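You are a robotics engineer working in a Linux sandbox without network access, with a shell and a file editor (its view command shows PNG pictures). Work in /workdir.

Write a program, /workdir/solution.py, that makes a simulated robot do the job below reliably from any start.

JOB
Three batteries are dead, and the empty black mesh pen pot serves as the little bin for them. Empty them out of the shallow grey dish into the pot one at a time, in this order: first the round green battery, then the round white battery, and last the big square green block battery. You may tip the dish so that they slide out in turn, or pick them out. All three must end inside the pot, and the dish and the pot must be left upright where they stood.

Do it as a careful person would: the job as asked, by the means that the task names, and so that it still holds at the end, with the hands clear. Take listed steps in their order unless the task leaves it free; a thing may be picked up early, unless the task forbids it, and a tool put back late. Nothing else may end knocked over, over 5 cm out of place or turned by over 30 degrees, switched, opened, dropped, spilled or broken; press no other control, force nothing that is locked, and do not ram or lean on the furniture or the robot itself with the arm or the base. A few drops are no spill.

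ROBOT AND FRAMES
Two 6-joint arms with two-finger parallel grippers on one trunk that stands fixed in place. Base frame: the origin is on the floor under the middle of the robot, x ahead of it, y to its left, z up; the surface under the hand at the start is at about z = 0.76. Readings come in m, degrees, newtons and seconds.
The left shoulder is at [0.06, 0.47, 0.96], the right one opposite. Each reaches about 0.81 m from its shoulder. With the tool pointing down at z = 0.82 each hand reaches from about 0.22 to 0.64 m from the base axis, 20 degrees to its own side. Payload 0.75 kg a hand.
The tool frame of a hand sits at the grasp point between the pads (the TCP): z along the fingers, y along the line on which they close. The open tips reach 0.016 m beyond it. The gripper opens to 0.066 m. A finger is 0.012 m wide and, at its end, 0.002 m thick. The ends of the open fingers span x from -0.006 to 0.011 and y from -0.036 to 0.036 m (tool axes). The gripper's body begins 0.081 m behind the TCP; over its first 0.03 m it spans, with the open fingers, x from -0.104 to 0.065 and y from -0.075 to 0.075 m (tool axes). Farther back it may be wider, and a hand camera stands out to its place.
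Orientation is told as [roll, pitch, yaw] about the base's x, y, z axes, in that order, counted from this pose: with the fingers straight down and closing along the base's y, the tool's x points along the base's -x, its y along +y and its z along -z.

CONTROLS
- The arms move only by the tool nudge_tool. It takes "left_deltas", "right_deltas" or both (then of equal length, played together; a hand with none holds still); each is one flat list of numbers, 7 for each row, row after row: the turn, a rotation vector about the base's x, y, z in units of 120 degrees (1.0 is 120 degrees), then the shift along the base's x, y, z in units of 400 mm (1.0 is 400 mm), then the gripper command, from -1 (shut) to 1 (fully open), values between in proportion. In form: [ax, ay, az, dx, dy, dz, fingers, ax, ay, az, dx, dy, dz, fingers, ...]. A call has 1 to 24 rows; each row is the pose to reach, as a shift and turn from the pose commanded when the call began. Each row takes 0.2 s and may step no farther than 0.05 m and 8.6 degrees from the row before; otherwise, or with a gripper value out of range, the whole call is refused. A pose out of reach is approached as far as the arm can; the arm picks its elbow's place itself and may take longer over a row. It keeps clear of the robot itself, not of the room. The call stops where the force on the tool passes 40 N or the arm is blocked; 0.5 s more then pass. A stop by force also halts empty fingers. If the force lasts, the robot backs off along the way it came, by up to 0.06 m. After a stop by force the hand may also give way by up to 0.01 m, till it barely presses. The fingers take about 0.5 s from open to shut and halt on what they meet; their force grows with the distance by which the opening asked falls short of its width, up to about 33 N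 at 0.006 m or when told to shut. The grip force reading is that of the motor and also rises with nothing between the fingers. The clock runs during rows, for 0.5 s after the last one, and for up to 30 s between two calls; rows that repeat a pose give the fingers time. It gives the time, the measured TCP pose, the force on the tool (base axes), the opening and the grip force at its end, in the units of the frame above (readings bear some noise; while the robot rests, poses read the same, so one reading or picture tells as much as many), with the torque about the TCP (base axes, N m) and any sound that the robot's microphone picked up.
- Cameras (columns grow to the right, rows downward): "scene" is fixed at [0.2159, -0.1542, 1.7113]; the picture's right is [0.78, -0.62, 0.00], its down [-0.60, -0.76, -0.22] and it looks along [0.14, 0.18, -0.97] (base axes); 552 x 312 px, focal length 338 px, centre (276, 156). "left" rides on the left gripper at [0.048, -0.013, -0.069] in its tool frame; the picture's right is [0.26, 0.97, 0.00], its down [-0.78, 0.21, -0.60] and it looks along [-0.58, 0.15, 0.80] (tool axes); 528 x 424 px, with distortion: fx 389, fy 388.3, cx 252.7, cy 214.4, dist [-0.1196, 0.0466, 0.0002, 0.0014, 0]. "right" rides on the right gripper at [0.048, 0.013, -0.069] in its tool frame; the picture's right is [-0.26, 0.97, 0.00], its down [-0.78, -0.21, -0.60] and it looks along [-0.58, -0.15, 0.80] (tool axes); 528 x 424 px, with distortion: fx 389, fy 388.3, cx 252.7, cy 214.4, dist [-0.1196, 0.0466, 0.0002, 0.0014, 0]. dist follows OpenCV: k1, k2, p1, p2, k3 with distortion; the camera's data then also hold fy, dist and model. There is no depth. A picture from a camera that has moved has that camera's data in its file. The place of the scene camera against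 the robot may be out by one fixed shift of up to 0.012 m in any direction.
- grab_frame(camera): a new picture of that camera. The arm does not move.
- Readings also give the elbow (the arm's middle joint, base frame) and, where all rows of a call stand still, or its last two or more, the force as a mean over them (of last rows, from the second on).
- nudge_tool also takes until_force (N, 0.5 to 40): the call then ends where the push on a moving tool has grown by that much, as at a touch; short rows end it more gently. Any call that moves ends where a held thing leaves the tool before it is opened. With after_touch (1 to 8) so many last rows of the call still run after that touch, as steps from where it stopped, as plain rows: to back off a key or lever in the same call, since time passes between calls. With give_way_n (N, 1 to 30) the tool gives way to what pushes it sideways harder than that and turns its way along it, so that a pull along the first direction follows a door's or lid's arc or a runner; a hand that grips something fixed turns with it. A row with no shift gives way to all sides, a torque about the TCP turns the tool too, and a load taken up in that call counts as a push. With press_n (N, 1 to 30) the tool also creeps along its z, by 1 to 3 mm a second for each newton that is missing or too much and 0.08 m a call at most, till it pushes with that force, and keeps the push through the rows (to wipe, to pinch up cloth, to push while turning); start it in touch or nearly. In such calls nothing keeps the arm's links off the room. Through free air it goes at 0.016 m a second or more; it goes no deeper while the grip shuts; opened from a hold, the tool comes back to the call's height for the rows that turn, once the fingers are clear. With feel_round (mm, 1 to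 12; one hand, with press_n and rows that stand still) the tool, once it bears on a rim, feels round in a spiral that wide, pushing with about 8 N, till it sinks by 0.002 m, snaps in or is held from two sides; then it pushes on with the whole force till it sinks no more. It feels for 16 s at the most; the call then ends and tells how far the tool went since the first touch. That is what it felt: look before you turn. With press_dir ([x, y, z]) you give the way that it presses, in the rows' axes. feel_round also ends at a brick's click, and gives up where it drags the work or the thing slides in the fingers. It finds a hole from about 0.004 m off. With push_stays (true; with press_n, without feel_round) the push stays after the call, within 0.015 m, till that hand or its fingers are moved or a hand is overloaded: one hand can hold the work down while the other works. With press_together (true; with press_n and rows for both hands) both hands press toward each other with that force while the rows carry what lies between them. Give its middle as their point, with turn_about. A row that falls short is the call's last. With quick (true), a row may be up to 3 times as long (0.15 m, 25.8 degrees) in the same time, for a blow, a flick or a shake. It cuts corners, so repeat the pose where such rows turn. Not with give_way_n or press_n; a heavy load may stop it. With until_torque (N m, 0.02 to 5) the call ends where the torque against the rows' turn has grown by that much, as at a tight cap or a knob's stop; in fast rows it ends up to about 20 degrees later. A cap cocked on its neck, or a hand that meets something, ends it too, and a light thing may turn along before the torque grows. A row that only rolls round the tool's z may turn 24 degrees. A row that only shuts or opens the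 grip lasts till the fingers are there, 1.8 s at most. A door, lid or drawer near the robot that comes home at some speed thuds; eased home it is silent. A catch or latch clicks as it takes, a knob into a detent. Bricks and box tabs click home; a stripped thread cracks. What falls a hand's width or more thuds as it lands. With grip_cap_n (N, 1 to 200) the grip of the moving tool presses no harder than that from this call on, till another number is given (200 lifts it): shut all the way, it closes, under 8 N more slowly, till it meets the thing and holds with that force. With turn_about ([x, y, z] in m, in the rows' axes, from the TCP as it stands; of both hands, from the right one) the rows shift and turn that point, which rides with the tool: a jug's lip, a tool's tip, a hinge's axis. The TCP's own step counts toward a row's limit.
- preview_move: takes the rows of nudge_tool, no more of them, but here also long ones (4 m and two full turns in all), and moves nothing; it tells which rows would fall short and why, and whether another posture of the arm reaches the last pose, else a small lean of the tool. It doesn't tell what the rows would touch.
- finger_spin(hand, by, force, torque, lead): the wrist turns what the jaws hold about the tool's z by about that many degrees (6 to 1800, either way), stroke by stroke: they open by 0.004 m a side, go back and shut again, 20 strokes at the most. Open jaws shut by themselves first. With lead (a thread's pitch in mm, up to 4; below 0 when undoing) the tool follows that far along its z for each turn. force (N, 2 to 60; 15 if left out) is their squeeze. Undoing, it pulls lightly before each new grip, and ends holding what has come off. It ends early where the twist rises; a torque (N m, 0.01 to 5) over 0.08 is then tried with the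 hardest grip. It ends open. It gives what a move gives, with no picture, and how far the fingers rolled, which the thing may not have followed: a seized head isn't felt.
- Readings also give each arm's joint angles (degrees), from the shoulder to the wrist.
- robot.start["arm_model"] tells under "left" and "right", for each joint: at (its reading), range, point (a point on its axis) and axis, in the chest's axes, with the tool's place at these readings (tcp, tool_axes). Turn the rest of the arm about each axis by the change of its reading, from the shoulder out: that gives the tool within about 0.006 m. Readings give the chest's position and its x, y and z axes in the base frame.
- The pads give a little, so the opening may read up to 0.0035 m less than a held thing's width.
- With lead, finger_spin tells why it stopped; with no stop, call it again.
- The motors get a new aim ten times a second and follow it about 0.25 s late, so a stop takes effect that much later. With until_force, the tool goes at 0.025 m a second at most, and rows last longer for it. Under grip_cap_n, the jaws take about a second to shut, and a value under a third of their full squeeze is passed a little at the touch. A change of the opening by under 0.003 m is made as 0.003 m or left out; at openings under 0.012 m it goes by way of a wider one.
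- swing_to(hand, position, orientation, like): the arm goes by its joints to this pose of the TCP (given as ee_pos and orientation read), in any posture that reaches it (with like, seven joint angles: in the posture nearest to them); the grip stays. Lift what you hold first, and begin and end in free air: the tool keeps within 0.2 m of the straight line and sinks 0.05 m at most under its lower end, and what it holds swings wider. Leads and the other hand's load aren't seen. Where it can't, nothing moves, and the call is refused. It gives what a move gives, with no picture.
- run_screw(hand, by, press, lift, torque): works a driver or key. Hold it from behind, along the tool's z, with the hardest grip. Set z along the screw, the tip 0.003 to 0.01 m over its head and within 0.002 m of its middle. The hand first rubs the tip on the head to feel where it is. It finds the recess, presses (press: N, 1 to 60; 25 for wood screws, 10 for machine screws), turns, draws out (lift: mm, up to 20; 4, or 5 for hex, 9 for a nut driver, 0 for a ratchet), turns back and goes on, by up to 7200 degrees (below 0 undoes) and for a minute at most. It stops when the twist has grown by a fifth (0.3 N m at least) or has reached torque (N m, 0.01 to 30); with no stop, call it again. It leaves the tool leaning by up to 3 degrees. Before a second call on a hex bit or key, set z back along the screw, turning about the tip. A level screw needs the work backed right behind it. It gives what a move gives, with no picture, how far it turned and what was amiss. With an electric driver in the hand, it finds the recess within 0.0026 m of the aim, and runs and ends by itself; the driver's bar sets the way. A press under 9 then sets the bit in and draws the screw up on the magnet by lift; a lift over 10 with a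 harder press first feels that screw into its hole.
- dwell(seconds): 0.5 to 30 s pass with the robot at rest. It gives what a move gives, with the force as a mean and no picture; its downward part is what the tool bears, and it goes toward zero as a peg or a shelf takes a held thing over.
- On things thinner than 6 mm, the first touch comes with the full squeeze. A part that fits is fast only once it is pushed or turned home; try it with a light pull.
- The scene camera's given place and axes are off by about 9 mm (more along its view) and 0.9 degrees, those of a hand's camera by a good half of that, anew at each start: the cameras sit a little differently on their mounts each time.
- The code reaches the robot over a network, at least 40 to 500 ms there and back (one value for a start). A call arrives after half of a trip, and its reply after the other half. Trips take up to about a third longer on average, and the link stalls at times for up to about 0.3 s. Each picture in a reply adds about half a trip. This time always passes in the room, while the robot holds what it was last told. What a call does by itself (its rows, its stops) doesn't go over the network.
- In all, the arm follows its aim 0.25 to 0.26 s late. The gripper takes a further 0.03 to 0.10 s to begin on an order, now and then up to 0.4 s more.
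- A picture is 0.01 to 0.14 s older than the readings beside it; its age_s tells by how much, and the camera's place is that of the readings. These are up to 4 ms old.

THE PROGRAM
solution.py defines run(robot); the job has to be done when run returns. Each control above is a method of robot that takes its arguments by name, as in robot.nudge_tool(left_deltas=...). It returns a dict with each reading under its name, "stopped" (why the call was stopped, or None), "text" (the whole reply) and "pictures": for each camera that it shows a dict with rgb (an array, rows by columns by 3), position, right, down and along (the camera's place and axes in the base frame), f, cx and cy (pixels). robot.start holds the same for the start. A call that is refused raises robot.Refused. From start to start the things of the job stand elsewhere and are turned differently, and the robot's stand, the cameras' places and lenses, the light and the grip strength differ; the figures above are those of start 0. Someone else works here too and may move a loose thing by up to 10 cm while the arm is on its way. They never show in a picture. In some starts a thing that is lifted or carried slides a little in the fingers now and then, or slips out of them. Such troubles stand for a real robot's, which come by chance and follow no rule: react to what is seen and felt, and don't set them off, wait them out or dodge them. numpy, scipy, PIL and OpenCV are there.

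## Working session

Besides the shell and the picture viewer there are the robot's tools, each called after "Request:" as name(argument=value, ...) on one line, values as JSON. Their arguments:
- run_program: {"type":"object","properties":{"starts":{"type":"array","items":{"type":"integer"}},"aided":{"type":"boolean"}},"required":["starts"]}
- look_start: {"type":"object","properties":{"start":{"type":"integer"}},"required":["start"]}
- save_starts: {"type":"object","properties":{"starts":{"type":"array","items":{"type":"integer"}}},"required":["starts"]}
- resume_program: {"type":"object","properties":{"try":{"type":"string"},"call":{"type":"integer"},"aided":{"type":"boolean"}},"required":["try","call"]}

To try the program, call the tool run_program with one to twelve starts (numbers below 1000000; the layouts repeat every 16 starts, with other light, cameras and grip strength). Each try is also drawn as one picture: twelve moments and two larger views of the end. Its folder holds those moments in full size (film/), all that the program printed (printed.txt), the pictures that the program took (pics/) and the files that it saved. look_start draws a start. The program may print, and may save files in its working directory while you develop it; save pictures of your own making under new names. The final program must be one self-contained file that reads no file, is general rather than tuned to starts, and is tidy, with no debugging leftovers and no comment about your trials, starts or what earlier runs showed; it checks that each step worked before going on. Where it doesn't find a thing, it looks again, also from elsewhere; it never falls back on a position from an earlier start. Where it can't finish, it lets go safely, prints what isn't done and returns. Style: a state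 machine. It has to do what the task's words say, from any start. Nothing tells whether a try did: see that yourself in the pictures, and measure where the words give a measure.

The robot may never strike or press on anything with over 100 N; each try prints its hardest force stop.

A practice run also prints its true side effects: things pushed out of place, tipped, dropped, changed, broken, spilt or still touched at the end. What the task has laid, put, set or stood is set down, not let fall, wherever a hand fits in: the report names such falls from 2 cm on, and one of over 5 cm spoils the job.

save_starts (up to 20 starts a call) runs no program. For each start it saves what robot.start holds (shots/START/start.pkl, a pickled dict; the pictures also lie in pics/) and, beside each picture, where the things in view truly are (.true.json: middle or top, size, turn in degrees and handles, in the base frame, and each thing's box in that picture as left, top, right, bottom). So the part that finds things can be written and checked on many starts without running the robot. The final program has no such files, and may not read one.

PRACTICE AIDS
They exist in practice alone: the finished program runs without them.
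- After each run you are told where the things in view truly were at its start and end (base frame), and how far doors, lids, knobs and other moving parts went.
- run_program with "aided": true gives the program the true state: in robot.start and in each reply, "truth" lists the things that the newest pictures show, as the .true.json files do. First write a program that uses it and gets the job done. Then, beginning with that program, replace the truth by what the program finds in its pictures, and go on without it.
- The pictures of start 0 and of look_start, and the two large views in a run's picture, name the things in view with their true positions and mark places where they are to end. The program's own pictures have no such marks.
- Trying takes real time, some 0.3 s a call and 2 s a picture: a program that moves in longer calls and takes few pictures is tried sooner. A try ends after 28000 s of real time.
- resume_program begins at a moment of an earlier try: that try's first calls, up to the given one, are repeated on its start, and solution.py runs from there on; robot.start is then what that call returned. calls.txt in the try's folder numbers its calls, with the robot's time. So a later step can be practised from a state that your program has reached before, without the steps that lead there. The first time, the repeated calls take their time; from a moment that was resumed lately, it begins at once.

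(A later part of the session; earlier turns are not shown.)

Request:
run_program(starts=[400,401,402,403,404,405,406,407,408,409,410,411])

```text
start 400: the program ran to its end; ended at 104 s after 72 calls; force stops 0; side effects: none; picture: runs/022_start400/film.png
truly, at the start (base frame, m): green rechargeable battery middle [0.469, 0.19, 0.77], turned -90.0 degrees; pen pot middle [0.386, -0.158, 0.809], turned -106.0 degrees; white rechargeable battery middle [0.469, 0.153, 0.77], turned -90.0 degrees; block battery middle [0.47, 0.112, 0.787], turned -90.0 degrees; battery dish middle [0.47, 0.15, 0.766], turned -90.0 degrees; usb stick middle [0.57, 0.11, 0.764], turned -70.0 degrees; marker pen middle [0.565, -0.05, 0.769], turned -82.0 degrees; racing game disc middle [0.61, 0.335, 0.764], turned -113.0 degrees
truly, at the end (base frame, m): green rechargeable battery middle [0.405, -0.17, 0.771], turned 158.0 degrees; pen pot middle [0.388, -0.163, 0.809], turned -106.0 degrees; white rechargeable battery middle [0.369, -0.166, 0.771], turned 7.0 degrees; block battery middle [0.398, -0.163, 0.784], turned 44.0 degrees; mug middle [0.58, -0.43, 0.807], turned -120.0 degrees
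truly, parts that move: racing game case lid turns from 0 (shut) to 115 (open) degrees: 115 at the start, 115 to 115 on the way, 115 at the end; puzzle game case lid turns from 0 (shut) to 115 (open) degrees: 108 at the start, 108 to 108 on the way, 108 at the end; microphone talk button slides from 0 (shut) to 1 (open) mm: -0 at the start, -0 to -0 on the way, -0 at the end
The round green battery is in the pot.
The round white battery is in the pot.
The green block battery is in the pot.

start 401: the program ran to its end; ended at 115 s after 74 calls; force stops 0; side effects: none; picture: runs/022_start401/film.png
truly, at the start (base frame, m): green rechargeable battery middle [0.419, 0.142, 0.77], turned -90.0 degrees; pen pot middle [0.389, -0.049, 0.809], turned 108.0 degrees; white rechargeable battery middle [0.419, 0.105, 0.77], turned -90.0 degrees; block battery middle [0.412, 0.047, 0.787], turned 177.0 degrees; battery dish middle [0.42, 0.099, 0.766], turned -90.0 degrees; marker pen middle [0.515, -0.1, 0.769], turned -82.0 degrees; usb stick middle [0.52, 0.06, 0.764], turned -70.0 degrees; racing game disc middle [0.56, 0.285, 0.764], turned -113.0 degrees; racing game case middle [0.564, 0.285, 0.764], turned -93.0 degrees; racing game case lid middle [0.659, 0.28, 0.83], turned to 115.0 degrees (shut 0.0, open 115.0); battery charger middle [0.67, -0.04, 0.773], turned -90.0 degrees; gamepad charging plate middle [0.64, -0.27, 0.766], turned -90.0 degrees
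truly, at the end (base frame, m): green rechargeable battery middle [0.407, -0.048, 0.771], turned -176.0 degrees; pen pot middle [0.388, -0.049, 0.809], turned 108.0 degrees; white rechargeable battery middle [0.379, -0.044, 0.771], turned -10.0 degrees; block battery middle [0.392, -0.038, 0.786], turned 62.0 degrees; mug middle [0.53, -0.48, 0.807], turned -120.0 degrees; puzzle game disc middle [0.552, 0.432, 0.764], turned -84.0 degrees
truly, parts that move: racing game case lid turns from 0 (shut) to 115 (open) degrees: 115 at the start, 115 to 115 on the way, 115 at the end; puzzle game case lid turns from 0 (shut) to 115 (open) degrees: 108 at the start, 108 to 108 on the way, 108 at the end
The round green battery is in the pot.
The round white battery is in the pot.
The green block battery is in the pot.

start 402: the program ran to its end; ended at 109 s after 72 calls; force stops 0; side effects: none; picture: runs/022_start402/film.png
truly, at the start (base frame, m): green rechargeable battery middle [0.469, 0.09, 0.77], turned -90.0 degrees; pen pot middle [0.357, -0.097, 0.809], turned 138.0 degrees; white rechargeable battery middle [0.469, 0.053, 0.77], turned -90.0 degrees; block battery middle [0.488, -0.001, 0.787], turned 171.0 degrees; battery dish middle [0.47, 0.05, 0.766], turned -90.0 degrees; marker pen middle [0.565, -0.15, 0.769], turned -82.0 degrees; usb stick middle [0.57, 0.01, 0.764], turned -70.0 degrees
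truly, at the end (base frame, m): green rechargeable battery middle [0.363, -0.123, 0.789], turned 35.0 degrees; pen pot middle [0.358, -0.095, 0.809], turned 137.0 degrees; white rechargeable battery middle [0.339, -0.093, 0.771], turned 173.0 degrees; block battery middle [0.368, -0.101, 0.779], turned -119.0 degrees
truly, parts that move: racing game case lid turns from 0 (shut) to 115 (open) degrees: 115 at the start, 115 to 115 on the way, 115 at the end; puzzle game case lid turns from 0 (shut) to 115 (open) degrees: 108 at the start, 108 to 108 on the way, 108 at the end; microphone talk button slides from 0 (shut) to 1 (open) mm: -0 at the start, -0 to -0 on the way, -0 at the end
The round green battery is in the pot.
The round white battery is in the pot.
The green block battery is in the pot.

start 403: the program ran to its end; ended at 112 s after 73 calls; force stops 0; side effects: none; picture: runs/022_start403/film.png
truly, at the start (base frame, m): green rechargeable battery middle [0.469, 0.09, 0.77], turned -90.0 degrees; pen pot middle [0.404, -0.116, 0.809], turned -134.0 degrees; white rechargeable battery middle [0.469, 0.053, 0.77], turned -90.0 degrees; block battery middle [0.484, 0.009, 0.787], turned -153.0 degrees; battery dish middle [0.47, 0.05, 0.766], turned -90.0 degrees; marker pen middle [0.565, -0.15, 0.769], turned -82.0 degrees; usb stick middle [0.57, 0.01, 0.764], turned -70.0 degrees; racing game disc middle [0.61, 0.235, 0.764], turned -113.0 degrees
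truly, at the end (base frame, m): green rechargeable battery middle [0.425, -0.123, 0.771], turned 1.0 degrees; pen pot middle [0.405, -0.123, 0.809], turned -134.0 degrees; white rechargeable battery middle [0.385, -0.123, 0.771], turned 180.0 degrees; block battery middle [0.403, -0.124, 0.778], turned 0.0 degrees
truly, parts that move: racing game case lid turns from 0 (shut) to 115 (open) degrees: 115 at the start, 115 to 115 on the way, 115 at the end; puzzle game case lid turns from 0 (shut) to 115 (open) degrees: 108 at the start, 108 to 108 on the way, 108 at the end; microphone talk button slides from 0 (shut) to 1 (open) mm: -0 at the start, -0 to -0 on the way, -0 at the end
The round green battery is in the pot.
The round white battery is in the pot.
The green block battery is in the pot.

start 404: the program ran to its end; ended at 100 s after 73 calls; force stops 0; side effects: none; picture: runs/022_start404/film.png
truly, at the start (base frame, m): green rechargeable battery middle [0.469, 0.09, 0.77], turned -90.0 degrees; pen pot middle [0.357, -0.103, 0.809], turned 119.0 degrees; white rechargeable battery middle [0.469, 0.053, 0.77], turned -90.0 degrees; block battery middle [0.484, 0.012, 0.787], turned 39.0 degrees; marker pen middle [0.565, -0.15, 0.769], turned -82.0 degrees; battery dish middle [0.47, 0.05, 0.766], turned -90.0 degrees; usb stick middle [0.57, 0.01, 0.764], turned -70.0 degrees
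truly, at the end (base frame, m): green rechargeable battery middle [0.372, -0.092, 0.771], turned -141.0 degrees; pen pot middle [0.357, -0.104, 0.809], turned 120.0 degrees; white rechargeable battery middle [0.338, -0.109, 0.771], turned -165.0 degrees; block battery middle [0.365, -0.109, 0.777], turned -88.0 degrees
truly, parts that move: racing game case lid turns from 0 (shut) to 115 (open) degrees: 115 at the start, 115 to 115 on the way, 115 at the end; puzzle game case lid turns from 0 (shut) to 115 (open) degrees: 108 at the start, 108 to 108 on the way, 108 at the end; microphone talk button slides from 0 (shut) to 1 (open) mm: -0 at the start, -0 to -0 on the way, -0 at the end
The round green battery is in the pot.
The round white battery is in the pot.
The green block battery is in the pot.

start 405: the program ran to its end; ended at 93 s after 70 calls; force stops 0; side effects: none; picture: runs/022_start405/film.png
truly, at the start (base frame, m): green rechargeable battery middle [0.469, 0.188, 0.77], turned -90.0 degrees; pen pot middle [0.369, -0.118, 0.809], turned 152.0 degrees; white rechargeable battery middle [0.469, 0.151, 0.77], turned -90.0 degrees; block battery middle [0.482, 0.102, 0.787], turned -90.0 degrees; battery dish middle [0.47, 0.149, 0.766], turned -90.0 degrees; usb stick middle [0.57, 0.11, 0.764], turned -70.0 degrees; racing game disc middle [0.61, 0.335, 0.764], turned -113.0 degrees; marker pen middle [0.565, -0.05, 0.769], turned -82.0 degrees; racing game case middle [0.614, 0.335, 0.764], turned -93.0 degrees; racing game case lid middle [0.709, 0.33, 0.83], turned to 115.0 degrees (shut 0.0, open 115.0)
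truly, at the end (base frame, m): green rechargeable battery middle [0.383, -0.11, 0.771], turned -152.0 degrees; pen pot middle [0.366, -0.119, 0.809], turned 151.0 degrees; white rechargeable battery middle [0.352, -0.13, 0.771], turned 38.0 degrees; block battery middle [0.362, -0.124, 0.783], turned 0.0 degrees
truly, parts that move: racing game case lid turns from 0 (shut) to 115 (open) degrees: 115 at the start, 115 to 115 on the way, 115 at the end; puzzle game case lid turns from 0 (shut) to 115 (open) degrees: 108 at the start, 108 to 108 on the way, 108 at the end; microphone talk button slides from 0 (shut) to 1 (open) mm: -0 at the start, -0 to -0 on the way, -0 at the end
The round green battery is in the pot.
The round white battery is in the pot.
The green block battery is in the pot.

start 406: the program ran to its end; ended at 149 s after 86 calls; force stops 0; side effects: none; picture: runs/022_start406/film.png
truly, at the start (base frame, m): green rechargeable battery middle [0.419, 0.14, 0.77], turned -90.0 degrees; pen pot middle [0.326, -0.145, 0.809], turned -171.0 degrees; white rechargeable battery middle [0.419, 0.103, 0.77], turned -90.0 degrees; block battery middle [0.446, 0.07, 0.787], turned -150.0 degrees; battery dish middle [0.42, 0.1, 0.766], turned -90.0 degrees; usb stick middle [0.52, 0.06, 0.764], turned -70.0 degrees; racing game disc middle [0.56, 0.285, 0.764], turned -113.0 degrees; racing game case middle [0.564, 0.285, 0.764], turned -93.0 degrees; racing game case lid middle [0.659, 0.28, 0.83], turned to 115.0 degrees (shut 0.0, open 115.0); marker pen middle [0.515, -0.1, 0.769], turned -82.0 degrees; puzzle game disc middle [0.552, 0.432, 0.764], turned -84.0 degrees; puzzle game case middle [0.556, 0.432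, 0.764], turned -89.0 degrees; puzzle game case lid middle [0.643, 0.433, 0.833], turned to 108.0 degrees (shut 0.0, open 115.0)
truly, at the end (base frame, m): green rechargeable battery middle [0.341, -0.141, 0.771], turned 26.0 degrees; pen pot middle [0.324, -0.15, 0.809], turned -170.0 degrees; white rechargeable battery middle [0.308, -0.154, 0.771], turned -155.0 degrees; block battery middle [0.331, -0.157, 0.777], turned 55.0 degrees; mug middle [0.53, -0.48, 0.807], turned -120.0 degrees
truly, parts that move: racing game case lid turns from 0 (shut) to 115 (open) degrees: 115 at the start, 115 to 115 on the way, 115 at the end; puzzle game case lid turns from 0 (shut) to 115 (open) degrees: 108 at the start, 108 to 108 on the way, 108 at the end; microphone talk button slides from 0 (shut) to 1 (open) mm: -0 at the start, -0 to -0 on the way, -0 at the end
Setback: the battery slipped out of the fingers.
The round green battery is in the pot.
The round white battery is in the pot.
The green block battery is in the pot.

start 407: the program ran to its end; ended at 125 s after 71 calls; force stops 0; side effects: none; picture: runs/022_start407/film.png
truly, at the start (base frame, m): green rechargeable battery middle [0.419, 0.14, 0.77], turned -90.0 degrees; pen pot middle [0.356, -0.197, 0.809], turned -97.0 degrees; white rechargeable battery middle [0.419, 0.103, 0.77], turned -90.0 degrees; block battery middle [0.42, 0.062, 0.787], turned -90.0 degrees; marker pen middle [0.515, -0.1, 0.769], turned -82.0 degrees; battery dish middle [0.42, 0.1, 0.766], turned -90.0 degrees; usb stick middle [0.52, 0.06, 0.764], turned -70.0 degrees; gamepad charging plate middle [0.64, -0.27, 0.766], turned -90.0 degrees; battery charger middle [0.67, -0.04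, 0.773], turned -90.0 degrees
truly, at the end (base frame, m): green rechargeable battery middle [0.343, -0.22, 0.771], turned -121.0 degrees; pen pot middle [0.353, -0.205, 0.809], turned -96.0 degrees; white rechargeable battery middle [0.367, -0.194, 0.771], turned -147.0 degrees; block battery middle [0.343, -0.201, 0.781], turned 13.0 degrees; mug middle [0.53, -0.48, 0.807], turned -120.0 degrees; puzzle game disc middle [0.552, 0.432, 0.764], turned -84.0 degrees
truly, parts that move: racing game case lid turns from 0 (shut) to 115 (open) degrees: 115 at the start, 115 to 115 on the way, 115 at the end; puzzle game case lid turns from 0 (shut) to 115 (open) degrees: 108 at the start, 108 to 108 on the way, 108 at the end; microphone talk button slides from 0 (shut) to 1 (open) mm: -0 at the start, -0 to -0 on the way, -0 at the end
The round green battery is in the pot.
The round white battery is in the pot.
The green block battery is in the pot.

start 408: the program ran to its end; ended at 114 s after 73 calls; force stops 0; side effects: none; picture: runs/022_start408/film.png
truly, at the start (base frame, m): green rechargeable battery middle [0.419, 0.14, 0.77], turned -90.0 degrees; pen pot middle [0.365, -0.136, 0.809], turned -144.0 degrees; white rechargeable battery middle [0.419, 0.103, 0.77], turned -90.0 degrees; block battery middle [0.399, 0.059, 0.787], turned -37.0 degrees; marker pen middle [0.515, -0.1, 0.769], turned -82.0 degrees; battery dish middle [0.42, 0.1, 0.766], turned -90.0 degrees; usb stick middle [0.52, 0.06, 0.764], turned -70.0 degrees; racing game disc middle [0.56, 0.285, 0.764], turned -113.0 degrees; racing game case middle [0.564, 0.285, 0.764], turned -93.0 degrees; racing game case lid middle [0.659, 0.28, 0.83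], turned to 115.0 degrees (shut 0.0, open 115.0); puzzle game disc middle [0.552, 0.432, 0.764], turned -84.0 degrees; battery charger middle [0.67, -0.04, 0.773], turned -90.0 degrees; puzzle game case middle [0.556, 0.432, 0.764], turned -89.0 degrees; puzzle game case lid middle [0.643, 0.434, 0.833], turned to 108.0 degrees (shut 0.0, open 115.0)
truly, at the end (base frame, m): green rechargeable battery middle [0.383, -0.13, 0.771], turned -160.0 degrees; pen pot middle [0.364, -0.137, 0.809], turned -144.0 degrees; white rechargeable battery middle [0.373, -0.143, 0.771], turned -160.0 degrees; block battery middle [0.351, -0.139, 0.777], turned 20.0 degrees; mug middle [0.53, -0.48, 0.807], turned -120.0 degrees; puzzle game disc middle [0.552, 0.432, 0.764], turned -84.0 degrees
truly, parts that move: racing game case lid turns from 0 (shut) to 115 (open) degrees: 115 at the start, 115 to 115 on the way, 115 at the end; puzzle game case lid turns from 0 (shut) to 115 (open) degrees: 108 at the start, 108 to 108 on the way, 108 at the end; microphone talk button slides from 0 (shut) to 1 (open) mm: -0 at the start, -0 to -0 on the way, -0 at the end
The round green battery is in the pot.
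The round white battery is in the pot.
The green block battery is in the pot.

start 409: the program ran to its end; ended at 110 s after 71 calls; force stops 0; side effects: none; picture: runs/022_start409/film.png
truly, at the start (base frame, m): green rechargeable battery middle [0.469, 0.09, 0.77], turned -90.0 degrees; pen pot middle [0.358, -0.114, 0.809], turned -45.0 degrees; white rechargeable battery middle [0.469, 0.053, 0.77], turned -90.0 degrees; block battery middle [0.47, 0.012, 0.787], turned -90.0 degrees; battery dish middle [0.47, 0.05, 0.766], turned -90.0 degrees; marker pen middle [0.565, -0.15, 0.769], turned -82.0 degrees; usb stick middle [0.57, 0.01, 0.764], turned -70.0 degrees; racing game disc middle [0.61, 0.235, 0.764], turned -113.0 degrees; racing game case middle [0.614, 0.235, 0.764], turned -93.0 degrees; racing game case lid middle [0.709, 0.23, 0.83], turned to 115.0 degrees (shut 0.0, open 115.0)
truly, at the end (base frame, m): green rechargeable battery middle [0.342, -0.111, 0.771], turned 162.0 degrees; pen pot middle [0.359, -0.117, 0.809], turned -45.0 degrees; white rechargeable battery middle [0.355, -0.119, 0.771], turned 164.0 degrees; block battery middle [0.369, -0.123, 0.781], turned -111.0 degrees
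truly, parts that move: racing game case lid turns from 0 (shut) to 115 (open) degrees: 115 at the start, 115 to 115 on the way, 115 at the end; puzzle game case lid turns from 0 (shut) to 115 (open) degrees: 108 at the start, 108 to 108 on the way, 108 at the end; microphone talk button slides from 0 (shut) to 1 (open) mm: -0 at the start, -0 to -0 on the way, -0 at the end
The round green battery is in the pot.
The round white battery is in the pot.
The green block battery is in the pot.

start 410: the program ran to its end; ended at 101 s after 71 calls; force stops 0; side effects: none; picture: runs/022_start410/film.png
truly, at the start (base frame, m): green rechargeable battery middle [0.419, 0.14, 0.77], turned -90.0 degrees; pen pot middle [0.38, -0.157, 0.809], turned 78.0 degrees; white rechargeable battery middle [0.419, 0.103, 0.77], turned -90.0 degrees; block battery middle [0.397, 0.053, 0.787], turned -146.0 degrees; battery dish middle [0.42, 0.1, 0.766], turned -90.0 degrees; usb stick middle [0.52, 0.06, 0.764], turned -70.0 degrees; racing game disc middle [0.56, 0.285, 0.764], turned -113.0 degrees; racing game case middle [0.564, 0.285, 0.764], turned -93.0 degrees; marker pen middle [0.515, -0.1, 0.769], turned -82.0 degrees; racing game case lid middle [0.659, 0.28, 0.83], turned to 115.0 degrees (shut 0.0, open 115.0)
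truly, at the end (base frame, m): green rechargeable battery middle [0.392, -0.163, 0.771], turned 163.0 degrees; pen pot middle [0.379, -0.155, 0.809], turned 79.0 degrees; white rechargeable battery middle [0.36, -0.153, 0.771], turned -5.0 degrees; block battery middle [0.382, -0.146, 0.78], turned -11.0 degrees; mug middle [0.53, -0.48, 0.807], turned -120.0 degrees; puzzle game disc middle [0.552, 0.432, 0.764], turned -84.0 degrees
truly, parts that move: racing game case lid turns from 0 (shut) to 115 (open) degrees: 115 at the start, 115 to 115 on the way, 115 at the end; puzzle game case lid turns from 0 (shut) to 115 (open) degrees: 108 at the start, 108 to 108 on the way, 108 at the end; microphone talk button slides from 0 (shut) to 1 (open) mm: -0 at the start, -0 to -0 on the way, -0 at the end
The round green battery is in the pot.
The round white battery is in the pot.
The green block battery is in the pot.

start 411: the program ran to its end; ended at 98 s after 70 calls; force stops 0; side effects: none; picture: runs/022_start411/film.png
truly, at the start (base frame, m): green rechargeable battery middle [0.419, 0.142, 0.77], turned -90.0 degrees; pen pot middle [0.339, -0.191, 0.809], turned 86.0 degrees; white rechargeable battery middle [0.419, 0.105, 0.77], turned -90.0 degrees; block battery middle [0.451, 0.052, 0.787], turned 88.0 degrees; battery dish middle [0.42, 0.099, 0.766], turned -90.0 degrees; marker pen middle [0.515, -0.1, 0.769], turned -82.0 degrees; usb stick middle [0.52, 0.06, 0.764], turned -70.0 degrees
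truly, at the end (base frame, m): green rechargeable battery middle [0.356, -0.184, 0.771], turned -142.0 degrees; pen pot middle [0.34, -0.196, 0.809], turned 85.0 degrees; white rechargeable battery middle [0.339, -0.208, 0.771], turned 48.0 degrees; block battery middle [0.332, -0.183, 0.798], turned 92.0 degrees; mug middle [0.53, -0.48, 0.807], turned -120.0 degrees; puzzle game disc middle [0.552, 0.432, 0.764], turned -84.0 degrees
truly, parts that move: racing game case lid turns from 0 (shut) to 115 (open) degrees: 115 at the start, 115 to 115 on the way, 115 at the end; puzzle game case lid turns from 0 (shut) to 115 (open) degrees: 108 at the start, 108 to 108 on the way, 108 at the end; microphone talk button slides from 0 (shut) to 1 (open) mm: -0 at the start, -0 to -0 on the way, -0 at the end
The round green battery is in the pot.
The round white battery is in the pot.
The green block battery is in the pot.
```

View /workdir/runs/022_start406/film.png

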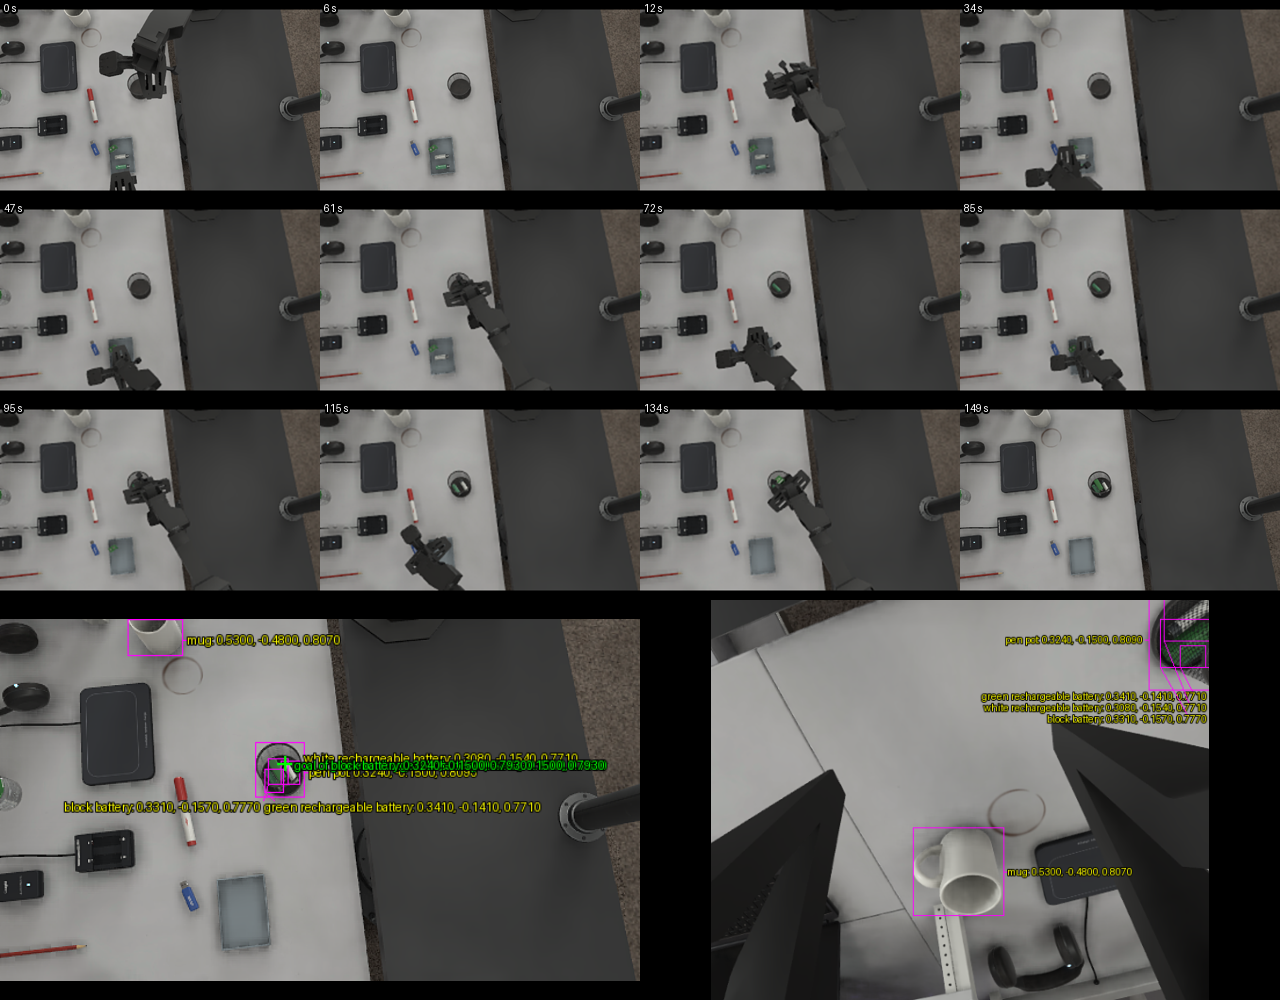

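View /workdir/runs/022_start407/film.png

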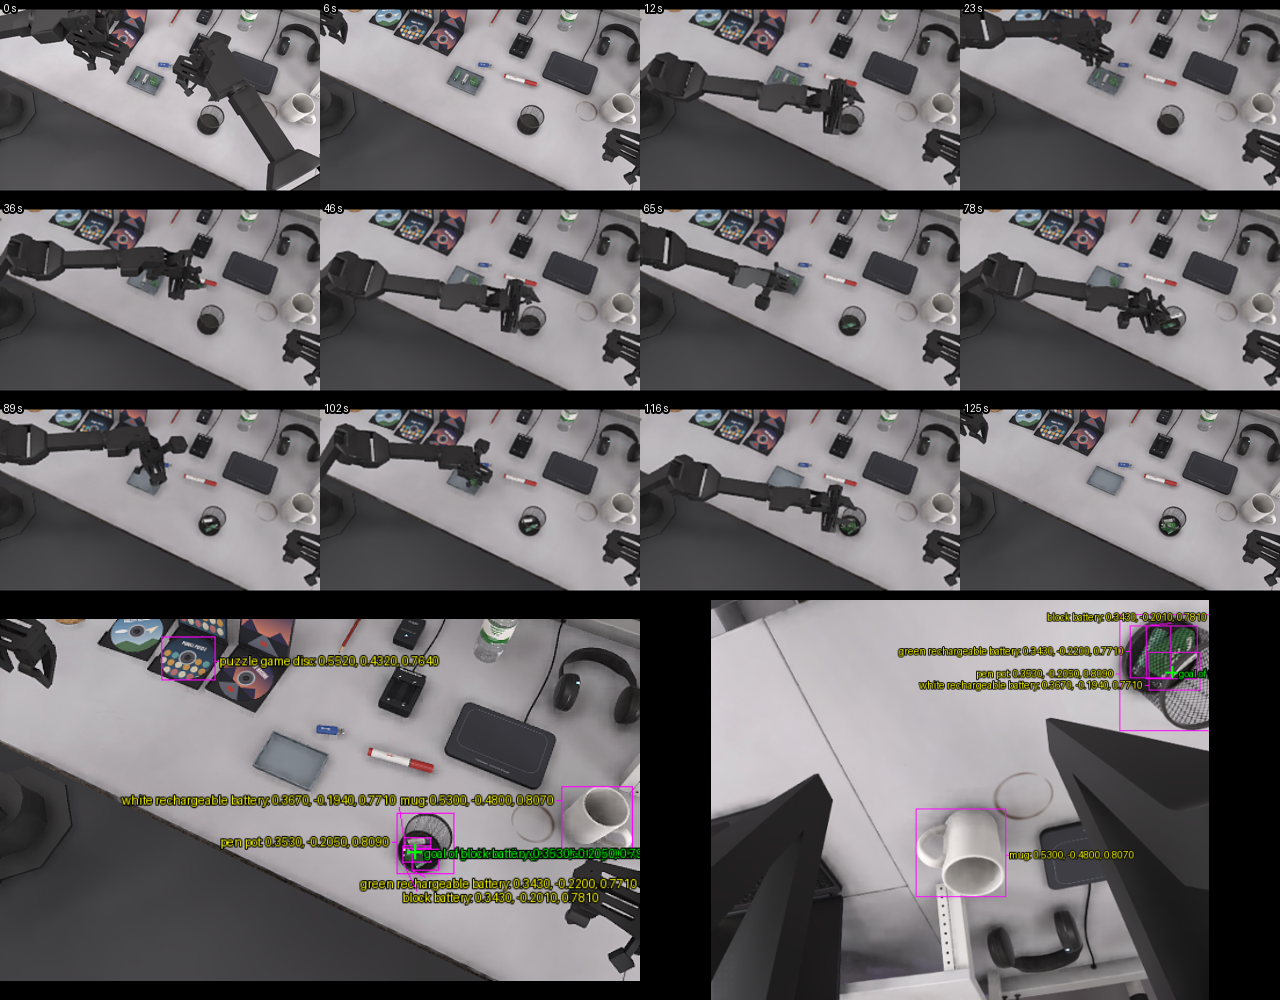

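Request:
run_program(starts=[412,413,414,415,5000,6001,7002,8003,9004,10005,11006,12007])

```text
start 412: the program ran to its end; ended at 134 s after 73 calls; force stops 0; side effects: none; picture: runs/023_start412/film.png
truly, at the start (base frame, m): green rechargeable battery middle [0.469, 0.14, 0.77], turned -90.0 degrees; pen pot middle [0.368, -0.082, 0.809], turned 150.0 degrees; white rechargeable battery middle [0.469, 0.103, 0.77], turned -90.0 degrees; block battery middle [0.497, 0.063, 0.787], turned 16.0 degrees; battery dish middle [0.47, 0.1, 0.766], turned -90.0 degrees; marker pen middle [0.565, -0.1, 0.769], turned -82.0 degrees; usb stick middle [0.57, 0.06, 0.764], turned -70.0 degrees
truly, at the end (base frame, m): green rechargeable battery middle [0.376, -0.086, 0.771], turned -176.0 degrees; pen pot middle [0.366, -0.083, 0.809], turned 150.0 degrees; white rechargeable battery middle [0.359, -0.076, 0.771], turned 10.0 degrees; block battery middle [0.355, -0.084, 0.791], turned 10.0 degrees; mug middle [0.58, -0.48, 0.807], turned -120.0 degrees
truly, parts that move: racing game case lid turns from 0 (shut) to 115 (open) degrees: 115 at the start, 115 to 115 on the way, 115 at the end; puzzle game case lid turns from 0 (shut) to 115 (open) degrees: 108 at the start, 108 to 108 on the way, 108 at the end; microphone talk button slides from 0 (shut) to 1 (open) mm: -0 at the start, -0 to -0 on the way, -0 at the end
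The round green battery is in the pot.
The round white battery is in the pot.
The green block battery is in the pot.

start 413: the program ran to its end; ended at 106 s after 70 calls; force stops 0; side effects: none; picture: runs/023_start413/film.png
truly, at the start (base frame, m): green rechargeable battery middle [0.419, 0.14, 0.77], turned -90.0 degrees; pen pot middle [0.366, -0.135, 0.809], turned 179.0 degrees; white rechargeable battery middle [0.419, 0.103, 0.77], turned -90.0 degrees; block battery middle [0.445, 0.059, 0.787], turned -120.0 degrees; battery dish middle [0.42, 0.1, 0.766], turned -90.0 degrees; marker pen middle [0.515, -0.1, 0.769], turned -82.0 degrees; usb stick middle [0.52, 0.06, 0.764], turned -70.0 degrees; racing game disc middle [0.56, 0.285, 0.764], turned -113.0 degrees; racing game case middle [0.564, 0.285, 0.764], turned -93.0 degrees; racing game case lid middle [0.659, 0.28, 0.83], turned to 115.0 degrees (shut 0.0, open 115.0); battery charger middle [0.67, -0.04, 0.773], turned -90.0 degrees; gamepad charging plate middle [0.64, -0.27, 0.766], turned -90.0 degrees
truly, at the end (base frame, m): green rechargeable battery middle [0.376, -0.137, 0.771], turned 178.0 degrees; pen pot middle [0.364, -0.132, 0.809], turned 180.0 degrees; white rechargeable battery middle [0.347, -0.131, 0.771], turned 178.0 degrees; block battery middle [0.368, -0.121, 0.786], turned 35.0 degrees; mug middle [0.53, -0.48, 0.807], turned -120.0 degrees; puzzle game disc middle [0.552, 0.432, 0.764], turned -84.0 degrees
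truly, parts that move: racing game case lid turns from 0 (shut) to 115 (open) degrees: 115 at the start, 115 to 115 on the way, 115 at the end; puzzle game case lid turns from 0 (shut) to 115 (open) degrees: 108 at the start, 108 to 108 on the way, 108 at the end; microphone talk button slides from 0 (shut) to 1 (open) mm: -0 at the start, -0 to -0 on the way, -0 at the end
The round green battery is in the pot.
The round white battery is in the pot.
The green block battery is in the pot.

start 414: the program ran to its end; ended at 112 s after 72 calls; force stops 0; side effects: none; picture: runs/023_start414/film.png
truly, at the start (base frame, m): green rechargeable battery middle [0.469, 0.09, 0.77], turned -90.0 degrees; pen pot middle [0.478, -0.099, 0.809], turned -75.0 degrees; white rechargeable battery middle [0.469, 0.053, 0.77], turned -90.0 degrees; block battery middle [0.486, 0.015, 0.787], turned 141.0 degrees; battery dish middle [0.47, 0.05, 0.766], turned -90.0 degrees; marker pen middle [0.565, -0.15, 0.769], turned -82.0 degrees; usb stick middle [0.57, 0.01, 0.764], turned -70.0 degrees; racing game disc middle [0.61, 0.235, 0.764], turned -113.0 degrees; racing game case middle [0.614, 0.235, 0.764], turned -93.0 degrees
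truly, at the end (base frame, m): green rechargeable battery middle [0.492, -0.107, 0.771], turned 178.0 degrees; pen pot middle [0.477, -0.104, 0.809], turned -74.0 degrees; white rechargeable battery middle [0.47, -0.102, 0.771], turned 13.0 degrees; block battery middle [0.484, -0.102, 0.786], turned 51.0 degrees
truly, parts that move: racing game case lid turns from 0 (shut) to 115 (open) degrees: 115 at the start, 115 to 115 on the way, 115 at the end; puzzle game case lid turns from 0 (shut) to 115 (open) degrees: 108 at the start, 108 to 108 on the way, 108 at the end; microphone talk button slides from 0 (shut) to 1 (open) mm: -0 at the start, -0 to -0 on the way, -0 at the end
The round green battery is in the pot.
The round white battery is in the pot.
The green block battery is in the pot.

start 415: the program ran to its end; ended at 98 s after 71 calls; force stops 0; side effects: none; picture: runs/023_start415/film.png
truly, at the start (base frame, m): green rechargeable battery middle [0.469, 0.09, 0.77], turned -90.0 degrees; pen pot middle [0.445, -0.095, 0.809], turned -88.0 degrees; white rechargeable battery middle [0.469, 0.053, 0.77], turned -90.0 degrees; block battery middle [0.49, 0.01, 0.787], turned 68.0 degrees; battery dish middle [0.47, 0.05, 0.766], turned -90.0 degrees; usb stick middle [0.57, 0.01, 0.764], turned -70.0 degrees; racing game disc middle [0.61, 0.235, 0.764], turned -113.0 degrees; marker pen middle [0.565, -0.15, 0.769], turned -82.0 degrees
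truly, at the end (base frame, m): green rechargeable battery middle [0.461, -0.118, 0.771], turned -41.0 degrees; pen pot middle [0.447, -0.105, 0.809], turned -88.0 degrees; white rechargeable battery middle [0.434, -0.103, 0.771], turned -1.0 degrees; block battery middle [0.445, -0.096, 0.786], turned -146.0 degrees
truly, parts that move: racing game case lid turns from 0 (shut) to 115 (open) degrees: 115 at the start, 115 to 115 on the way, 115 at the end; puzzle game case lid turns from 0 (shut) to 115 (open) degrees: 108 at the start, 108 to 108 on the way, 108 at the end; microphone talk button slides from 0 (shut) to 1 (open) mm: -0 at the start, -0 to -0 on the way, -0 at the end
The round green battery is in the pot.
The round white battery is in the pot.
The green block battery is in the pot.

start 5000: the program ran to its end; ended at 104 s after 71 calls; force stops 0; side effects: none; picture: runs/023_start5000/film.png
truly, at the start (base frame, m): green rechargeable battery middle [0.419, 0.14, 0.77], turned -90.0 degrees; pen pot middle [0.365, -0.136, 0.809], turned -144.0 degrees; white rechargeable battery middle [0.419, 0.103, 0.77], turned -90.0 degrees; block battery middle [0.399, 0.059, 0.787], turned -37.0 degrees; marker pen middle [0.515, -0.1, 0.769], turned -82.0 degrees; battery dish middle [0.42, 0.1, 0.766], turned -90.0 degrees; usb stick middle [0.52, 0.06, 0.764], turned -70.0 degrees; gamepad charging plate middle [0.64, -0.27, 0.766], turned -90.0 degrees; battery charger middle [0.67, -0.04, 0.773], turned -90.0 degrees
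truly, at the end (base frame, m): green rechargeable battery middle [0.367, -0.155, 0.771], turned 94.0 degrees; pen pot middle [0.366, -0.137, 0.809], turned -144.0 degrees; white rechargeable battery middle [0.35, -0.125, 0.771], turned -37.0 degrees; block battery middle [0.375, -0.125, 0.79], turned -178.0 degrees; mug middle [0.53, -0.48, 0.807], turned -120.0 degrees
truly, parts that move: racing game case lid turns from 0 (shut) to 115 (open) degrees: 115 at the start, 115 to 115 on the way, 115 at the end; puzzle game case lid turns from 0 (shut) to 115 (open) degrees: 108 at the start, 108 to 108 on the way, 108 at the end; microphone talk button slides from 0 (shut) to 1 (open) mm: -0 at the start, -0 to -0 on the way, -0 at the end
The round green battery is in the pot.
The round white battery is in the pot.
The green block battery is in the pot.

start 6001: the program ran to its end; ended at 102 s after 71 calls; force stops 0; side effects: none; picture: runs/023_start6001/film.png
truly, at the start (base frame, m): green rechargeable battery middle [0.419, 0.142, 0.77], turned -90.0 degrees; pen pot middle [0.389, -0.049, 0.809], turned 108.0 degrees; white rechargeable battery middle [0.419, 0.105, 0.77], turned -90.0 degrees; block battery middle [0.412, 0.047, 0.787], turned 177.0 degrees; battery dish middle [0.42, 0.099, 0.766], turned -90.0 degrees; racing game disc middle [0.56, 0.285, 0.764], turned -113.0 degrees; racing game case middle [0.564, 0.285, 0.764], turned -93.0 degrees; racing game case lid middle [0.659, 0.28, 0.83], turned to 115.0 degrees (shut 0.0, open 115.0); usb stick middle [0.52, 0.06, 0.764], turned -70.0 degrees; puzzle game disc middle [0.552, 0.432, 0.764], turned -84.0 degrees; marker pen middle [0.515, -0.1, 0.769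], turned -82.0 degrees; puzzle game case lid middle [0.643, 0.433, 0.833], turned to 108.0 degrees (shut 0.0, open 115.0); puzzle game case middle [0.556, 0.432, 0.764], turned -89.0 degrees
truly, at the end (base frame, m): green rechargeable battery middle [0.405, -0.046, 0.771], turned 14.0 degrees; pen pot middle [0.387, -0.05, 0.809], turned 108.0 degrees; white rechargeable battery middle [0.391, -0.045, 0.771], turned 14.0 degrees; block battery middle [0.368, -0.051, 0.789], turned 150.0 degrees; mug middle [0.53, -0.48, 0.807], turned -120.0 degrees
truly, parts that move: racing game case lid turns from 0 (shut) to 115 (open) degrees: 115 at the start, 115 to 115 on the way, 115 at the end; puzzle game case lid turns from 0 (shut) to 115 (open) degrees: 108 at the start, 108 to 108 on the way, 108 at the end; microphone talk button slides from 0 (shut) to 1 (open) mm: -0 at the start, -0 to -0 on the way, -0 at the end
The round green battery is in the pot.
The round white battery is in the pot.
The green block battery is in the pot.

start 7002: the program ran to its end; ended at 103 s after 72 calls; force stops 0; side effects: none; picture: runs/023_start7002/film.png
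truly, at the start (base frame, m): green rechargeable battery middle [0.419, 0.14, 0.77], turned -90.0 degrees; pen pot middle [0.38, -0.157, 0.809], turned 78.0 degrees; white rechargeable battery middle [0.419, 0.103, 0.77], turned -90.0 degrees; block battery middle [0.397, 0.053, 0.787], turned -146.0 degrees; battery dish middle [0.42, 0.1, 0.766], turned -90.0 degrees; marker pen middle [0.515, -0.1, 0.769], turned -82.0 degrees; usb stick middle [0.52, 0.06, 0.764], turned -70.0 degrees; racing game disc middle [0.56, 0.285, 0.764], turned -113.0 degrees
truly, at the end (base frame, m): green rechargeable battery middle [0.364, -0.149, 0.771], turned -28.0 degrees; pen pot middle [0.382, -0.158, 0.809], turned 77.0 degrees; white rechargeable battery middle [0.375, -0.175, 0.789], turned 79.0 degrees; block battery middle [0.391, -0.161, 0.782], turned 129.0 degrees; mug middle [0.53, -0.48, 0.807], turned -120.0 degrees; puzzle game disc middle [0.552, 0.432, 0.764], turned -84.0 degrees
truly, parts that move: racing game case lid turns from 0 (shut) to 115 (open) degrees: 115 at the start, 115 to 115 on the way, 115 at the end; puzzle game case lid turns from 0 (shut) to 115 (open) degrees: 108 at the start, 108 to 108 on the way, 108 at the end; microphone talk button slides from 0 (shut) to 1 (open) mm: -0 at the start, -0 to -0 on the way, -0 at the end
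The round green battery is in the pot.
The round white battery is in the pot.
The green block battery is in the pot.

start 8003: the program ran to its end; ended at 118 s after 73 calls; force stops 0; side effects: none; picture: runs/023_start8003/film.png
truly, at the start (base frame, m): green rechargeable battery middle [0.469, 0.09, 0.77], turned -90.0 degrees; pen pot middle [0.404, -0.116, 0.809], turned -134.0 degrees; white rechargeable battery middle [0.469, 0.053, 0.77], turned -90.0 degrees; block battery middle [0.484, 0.009, 0.787], turned -153.0 degrees; marker pen middle [0.565, -0.15, 0.769], turned -82.0 degrees; battery dish middle [0.47, 0.05, 0.766], turned -90.0 degrees; usb stick middle [0.57, 0.01, 0.764], turned -70.0 degrees
truly, at the end (base frame, m): green rechargeable battery middle [0.398, -0.143, 0.771], turned -108.0 degrees; pen pot middle [0.404, -0.126, 0.809], turned -134.0 degrees; white rechargeable battery middle [0.411, -0.116, 0.784], turned -2.0 degrees; block battery middle [0.389, -0.121, 0.785], turned 72.0 degrees
truly, parts that move: racing game case lid turns from 0 (shut) to 115 (open) degrees: 115 at the start, 115 to 115 on the way, 115 at the end; puzzle game case lid turns from 0 (shut) to 115 (open) degrees: 108 at the start, 108 to 108 on the way, 108 at the end; microphone talk button slides from 0 (shut) to 1 (open) mm: -0 at the start, -0 to -0 on the way, -0 at the end
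The round green battery is in the pot.
The round white battery is in the pot.
The green block battery is in the pot.

start 9004: the program ran to its end; ended at 120 s after 72 calls; force stops 0; side effects: none; picture: runs/023_start9004/film.png
truly, at the start (base frame, m): green rechargeable battery middle [0.469, 0.14, 0.77], turned -90.0 degrees; pen pot middle [0.368, -0.082, 0.809], turned 150.0 degrees; white rechargeable battery middle [0.469, 0.103, 0.77], turned -90.0 degrees; block battery middle [0.497, 0.063, 0.787], turned 16.0 degrees; battery dish middle [0.47, 0.1, 0.766], turned -90.0 degrees; marker pen middle [0.565, -0.1, 0.769], turned -82.0 degrees; usb stick middle [0.57, 0.06, 0.764], turned -70.0 degrees
truly, at the end (base frame, m): green rechargeable battery middle [0.383, -0.095, 0.771], turned 138.0 degrees; pen pot middle [0.368, -0.082, 0.809], turned 151.0 degrees; white rechargeable battery middle [0.353, -0.079, 0.771], turned -5.0 degrees; block battery middle [0.368, -0.081, 0.781], turned 144.0 degrees
truly, parts that move: racing game case lid turns from 0 (shut) to 115 (open) degrees: 115 at the start, 115 to 115 on the way, 115 at the end; puzzle game case lid turns from 0 (shut) to 115 (open) degrees: 108 at the start, 108 to 108 on the way, 108 at the end; microphone talk button slides from 0 (shut) to 1 (open) mm: -0 at the start, -0 to -0 on the way, -0 at the end
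The round green battery is in the pot.
The round white battery is in the pot.
The green block battery is in the pot.

start 10005: the program ran to its end; ended at 99 s after 71 calls; force stops 0; side effects: none; picture: runs/023_start10005/film.png
truly, at the start (base frame, m): green rechargeable battery middle [0.469, 0.188, 0.77], turned -90.0 degrees; pen pot middle [0.369, -0.118, 0.809], turned 152.0 degrees; white rechargeable battery middle [0.469, 0.151, 0.77], turned -90.0 degrees; block battery middle [0.482, 0.102, 0.787], turned -90.0 degrees; battery dish middle [0.47, 0.15, 0.766], turned -90.0 degrees; marker pen middle [0.565, -0.05, 0.769], turned -82.0 degrees; usb stick middle [0.57, 0.11, 0.764], turned -70.0 degrees; racing game disc middle [0.61, 0.335, 0.764], turned -113.0 degrees; racing game case middle [0.614, 0.335, 0.764], turned -93.0 degrees
truly, at the end (base frame, m): green rechargeable battery middle [0.371, -0.127, 0.771], turned 24.0 degrees; pen pot middle [0.369, -0.118, 0.809], turned 151.0 degrees; white rechargeable battery middle [0.353, -0.125, 0.771], turned 15.0 degrees; block battery middle [0.373, -0.108, 0.783], turned 103.0 degrees; mug middle [0.58, -0.43, 0.807], turned -120.0 degrees
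truly, parts that move: racing game case lid turns from 0 (shut) to 115 (open) degrees: 115 at the start, 115 to 115 on the way, 115 at the end; puzzle game case lid turns from 0 (shut) to 115 (open) degrees: 108 at the start, 108 to 108 on the way, 108 at the end; microphone talk button slides from 0 (shut) to 1 (open) mm: -0 at the start, -0 to -0 on the way, -0 at the end
The round green battery is in the pot.
The round white battery is in the pot.
The green block battery is in the pot.

start 11006: the program ran to its end; ended at 141 s after 72 calls; force stops 0; side effects: none; picture: runs/023_start11006/film.png
truly, at the start (base frame, m): green rechargeable battery middle [0.469, 0.09, 0.77], turned -90.0 degrees; pen pot middle [0.478, -0.099, 0.809], turned -75.0 degrees; white rechargeable battery middle [0.469, 0.053, 0.77], turned -90.0 degrees; block battery middle [0.486, 0.015, 0.787], turned 141.0 degrees; battery dish middle [0.47, 0.05, 0.766], turned -90.0 degrees; marker pen middle [0.565, -0.15, 0.769], turned -82.0 degrees; usb stick middle [0.57, 0.01, 0.764], turned -70.0 degrees; racing game disc middle [0.61, 0.235, 0.764], turned -113.0 degrees; racing game case middle [0.614, 0.235, 0.764], turned -93.0 degrees; racing game case lid middle [0.709, 0.23, 0.83], turned to 115.0 degrees (shut 0.0, open 115.0)
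truly, at the end (base frame, m): green rechargeable battery middle [0.493, -0.104, 0.771], turned 8.0 degrees; pen pot middle [0.476, -0.105, 0.809], turned -73.0 degrees; white rechargeable battery middle [0.461, -0.116, 0.771], turned 36.0 degrees; block battery middle [0.469, -0.102, 0.78], turned 24.0 degrees
truly, parts that move: racing game case lid turns from 0 (shut) to 115 (open) degrees: 115 at the start, 115 to 115 on the way, 115 at the end; puzzle game case lid turns from 0 (shut) to 115 (open) degrees: 108 at the start, 108 to 108 on the way, 108 at the end; microphone talk button slides from 0 (shut) to 1 (open) mm: -0 at the start, -0 to -0 on the way, -0 at the end
The round green battery is in the pot.
The round white battery is in the pot.
The green block battery is in the pot.

start 12007: the program ran to its end; ended at 135 s after 72 calls; force stops 0; side effects: none; picture: runs/023_start12007/film.png
truly, at the start (base frame, m): green rechargeable battery middle [0.419, 0.14, 0.77], turned -90.0 degrees; pen pot middle [0.356, -0.197, 0.809], turned -97.0 degrees; white rechargeable battery middle [0.419, 0.103, 0.77], turned -90.0 degrees; block battery middle [0.42, 0.062, 0.787], turned -90.0 degrees; marker pen middle [0.515, -0.1, 0.769], turned -82.0 degrees; battery dish middle [0.42, 0.1, 0.766], turned -90.0 degrees; usb stick middle [0.52, 0.06, 0.764], turned -70.0 degrees; battery charger middle [0.67, -0.04, 0.773], turned -90.0 degrees; gamepad charging plate middle [0.64, -0.27, 0.766], turned -90.0 degrees; racing game disc middle [0.56, 0.285, 0.764], turned -113.0 degrees
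truly, at the end (base frame, m): green rechargeable battery middle [0.375, -0.201, 0.771], turned 9.0 degrees; pen pot middle [0.355, -0.203, 0.809], turned -95.0 degrees; white rechargeable battery middle [0.34, -0.214, 0.771], turned -147.0 degrees; block battery middle [0.346, -0.195, 0.782], turned -30.0 degrees; mug middle [0.53, -0.48, 0.807], turned -120.0 degrees; puzzle game disc middle [0.552, 0.432, 0.764], turned -84.0 degrees
truly, parts that move: racing game case lid turns from 0 (shut) to 115 (open) degrees: 115 at the start, 115 to 115 on the way, 115 at the end; puzzle game case lid turns from 0 (shut) to 115 (open) degrees: 108 at the start, 108 to 108 on the way, 108 at the end
The round green battery is in the pot.
The round white battery is in the pot.
The green block battery is in the pot.
```

```bash
cd /workdir; cat t_potmove.py; ls runs/023_start415 runs/023_start415/pics | head -60; sed -n 1,200p runs/023_start415/calls.txt | cut -c1-110 | sed -n 18,32p
```

```text
from rl import *
rows=[]
for d in sorted(x[:-8] for x in glob.glob('runs/01[0-6]*/log.pkl')):
    L,D=load(d); last=None
    for k,e in L:
        if k=='picture' and 'pot' in e['visible']:
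            p=np.array(e['T']['pot']['centre']); st=e['state']['name'].upper()
            if last is not None:
                m=p-last[0]; r=p[:2]-[.06,.47]; dist=np.linalg.norm(r); r/=dist
                if st in('CHECK','CARRY') and not d.startswith('runs/013'):
                    rows.append((round(1e3*np.linalg.norm(m[:2]),1),round(1e3*m[:2]@r,1),last[1],st,e['state']['todo'][0],round(dist,3),d[5:],int(d[-3:])%16,e['call']))
            last=p,st
print('before release',sorted([r for r in rows if r[3]=='CARRY'])[-4:])
A=sorted([r for r in rows if r[3]=='CHECK' and r[2]=='CARRY']); print(len(A),np.percentile([r[0] for r in A],[50,75,90,97]))
for r in A[-12:]: print(*r)
runs/023_start415:
calls.txt
film
film.png
pics
printed.txt
solution.py

runs/023_start415/pics:
000_left.json
000_left.png
000_right.json
000_right.png
000_scene.json
000_scene.png
004_scene.json
004_scene.png
005_scene.json
005_scene.png
007_left.json
007_left.png
010_left.json
010_left.png
013_left.json
013_left.png
016_left.json
016_left.png
018_left.json
018_left.png
025_left.json
025_left.png
027_left.json
027_left.png
029_left.json
029_left.png
034_left.json
034_left.png
037_left.json
037_left.png
040_left.json
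040_left.png
043_left.json
043_left.png
045_left.json
045_left.png
050_left.json
050_left.png
052_left.json
052_left.png
054_left.json
054_left.png
059_left.json
059_left.png
062_left.json
062_left.png
065_left.json
065_left.png
068_left.json
068_left.png
070_left.json
18 25.9 s nudge_tool
19 31.1 s nudge_tool
20 31.1 s grab_frame
21 33.0 s nudge_tool
22 33.1 s grab_frame
23 34.7 s nudge_tool
24 34.8 s grab_frame
25 36.2 s nudge_tool
26 37.6 s nudge_tool
27 38.7 s nudge_tool
28 38.8 s grab_frame
29 42.8 s nudge_tool
30 42.9 s grab_frame
31 45.3 s nudge_tool
32 46.7 s nudge_tool
```

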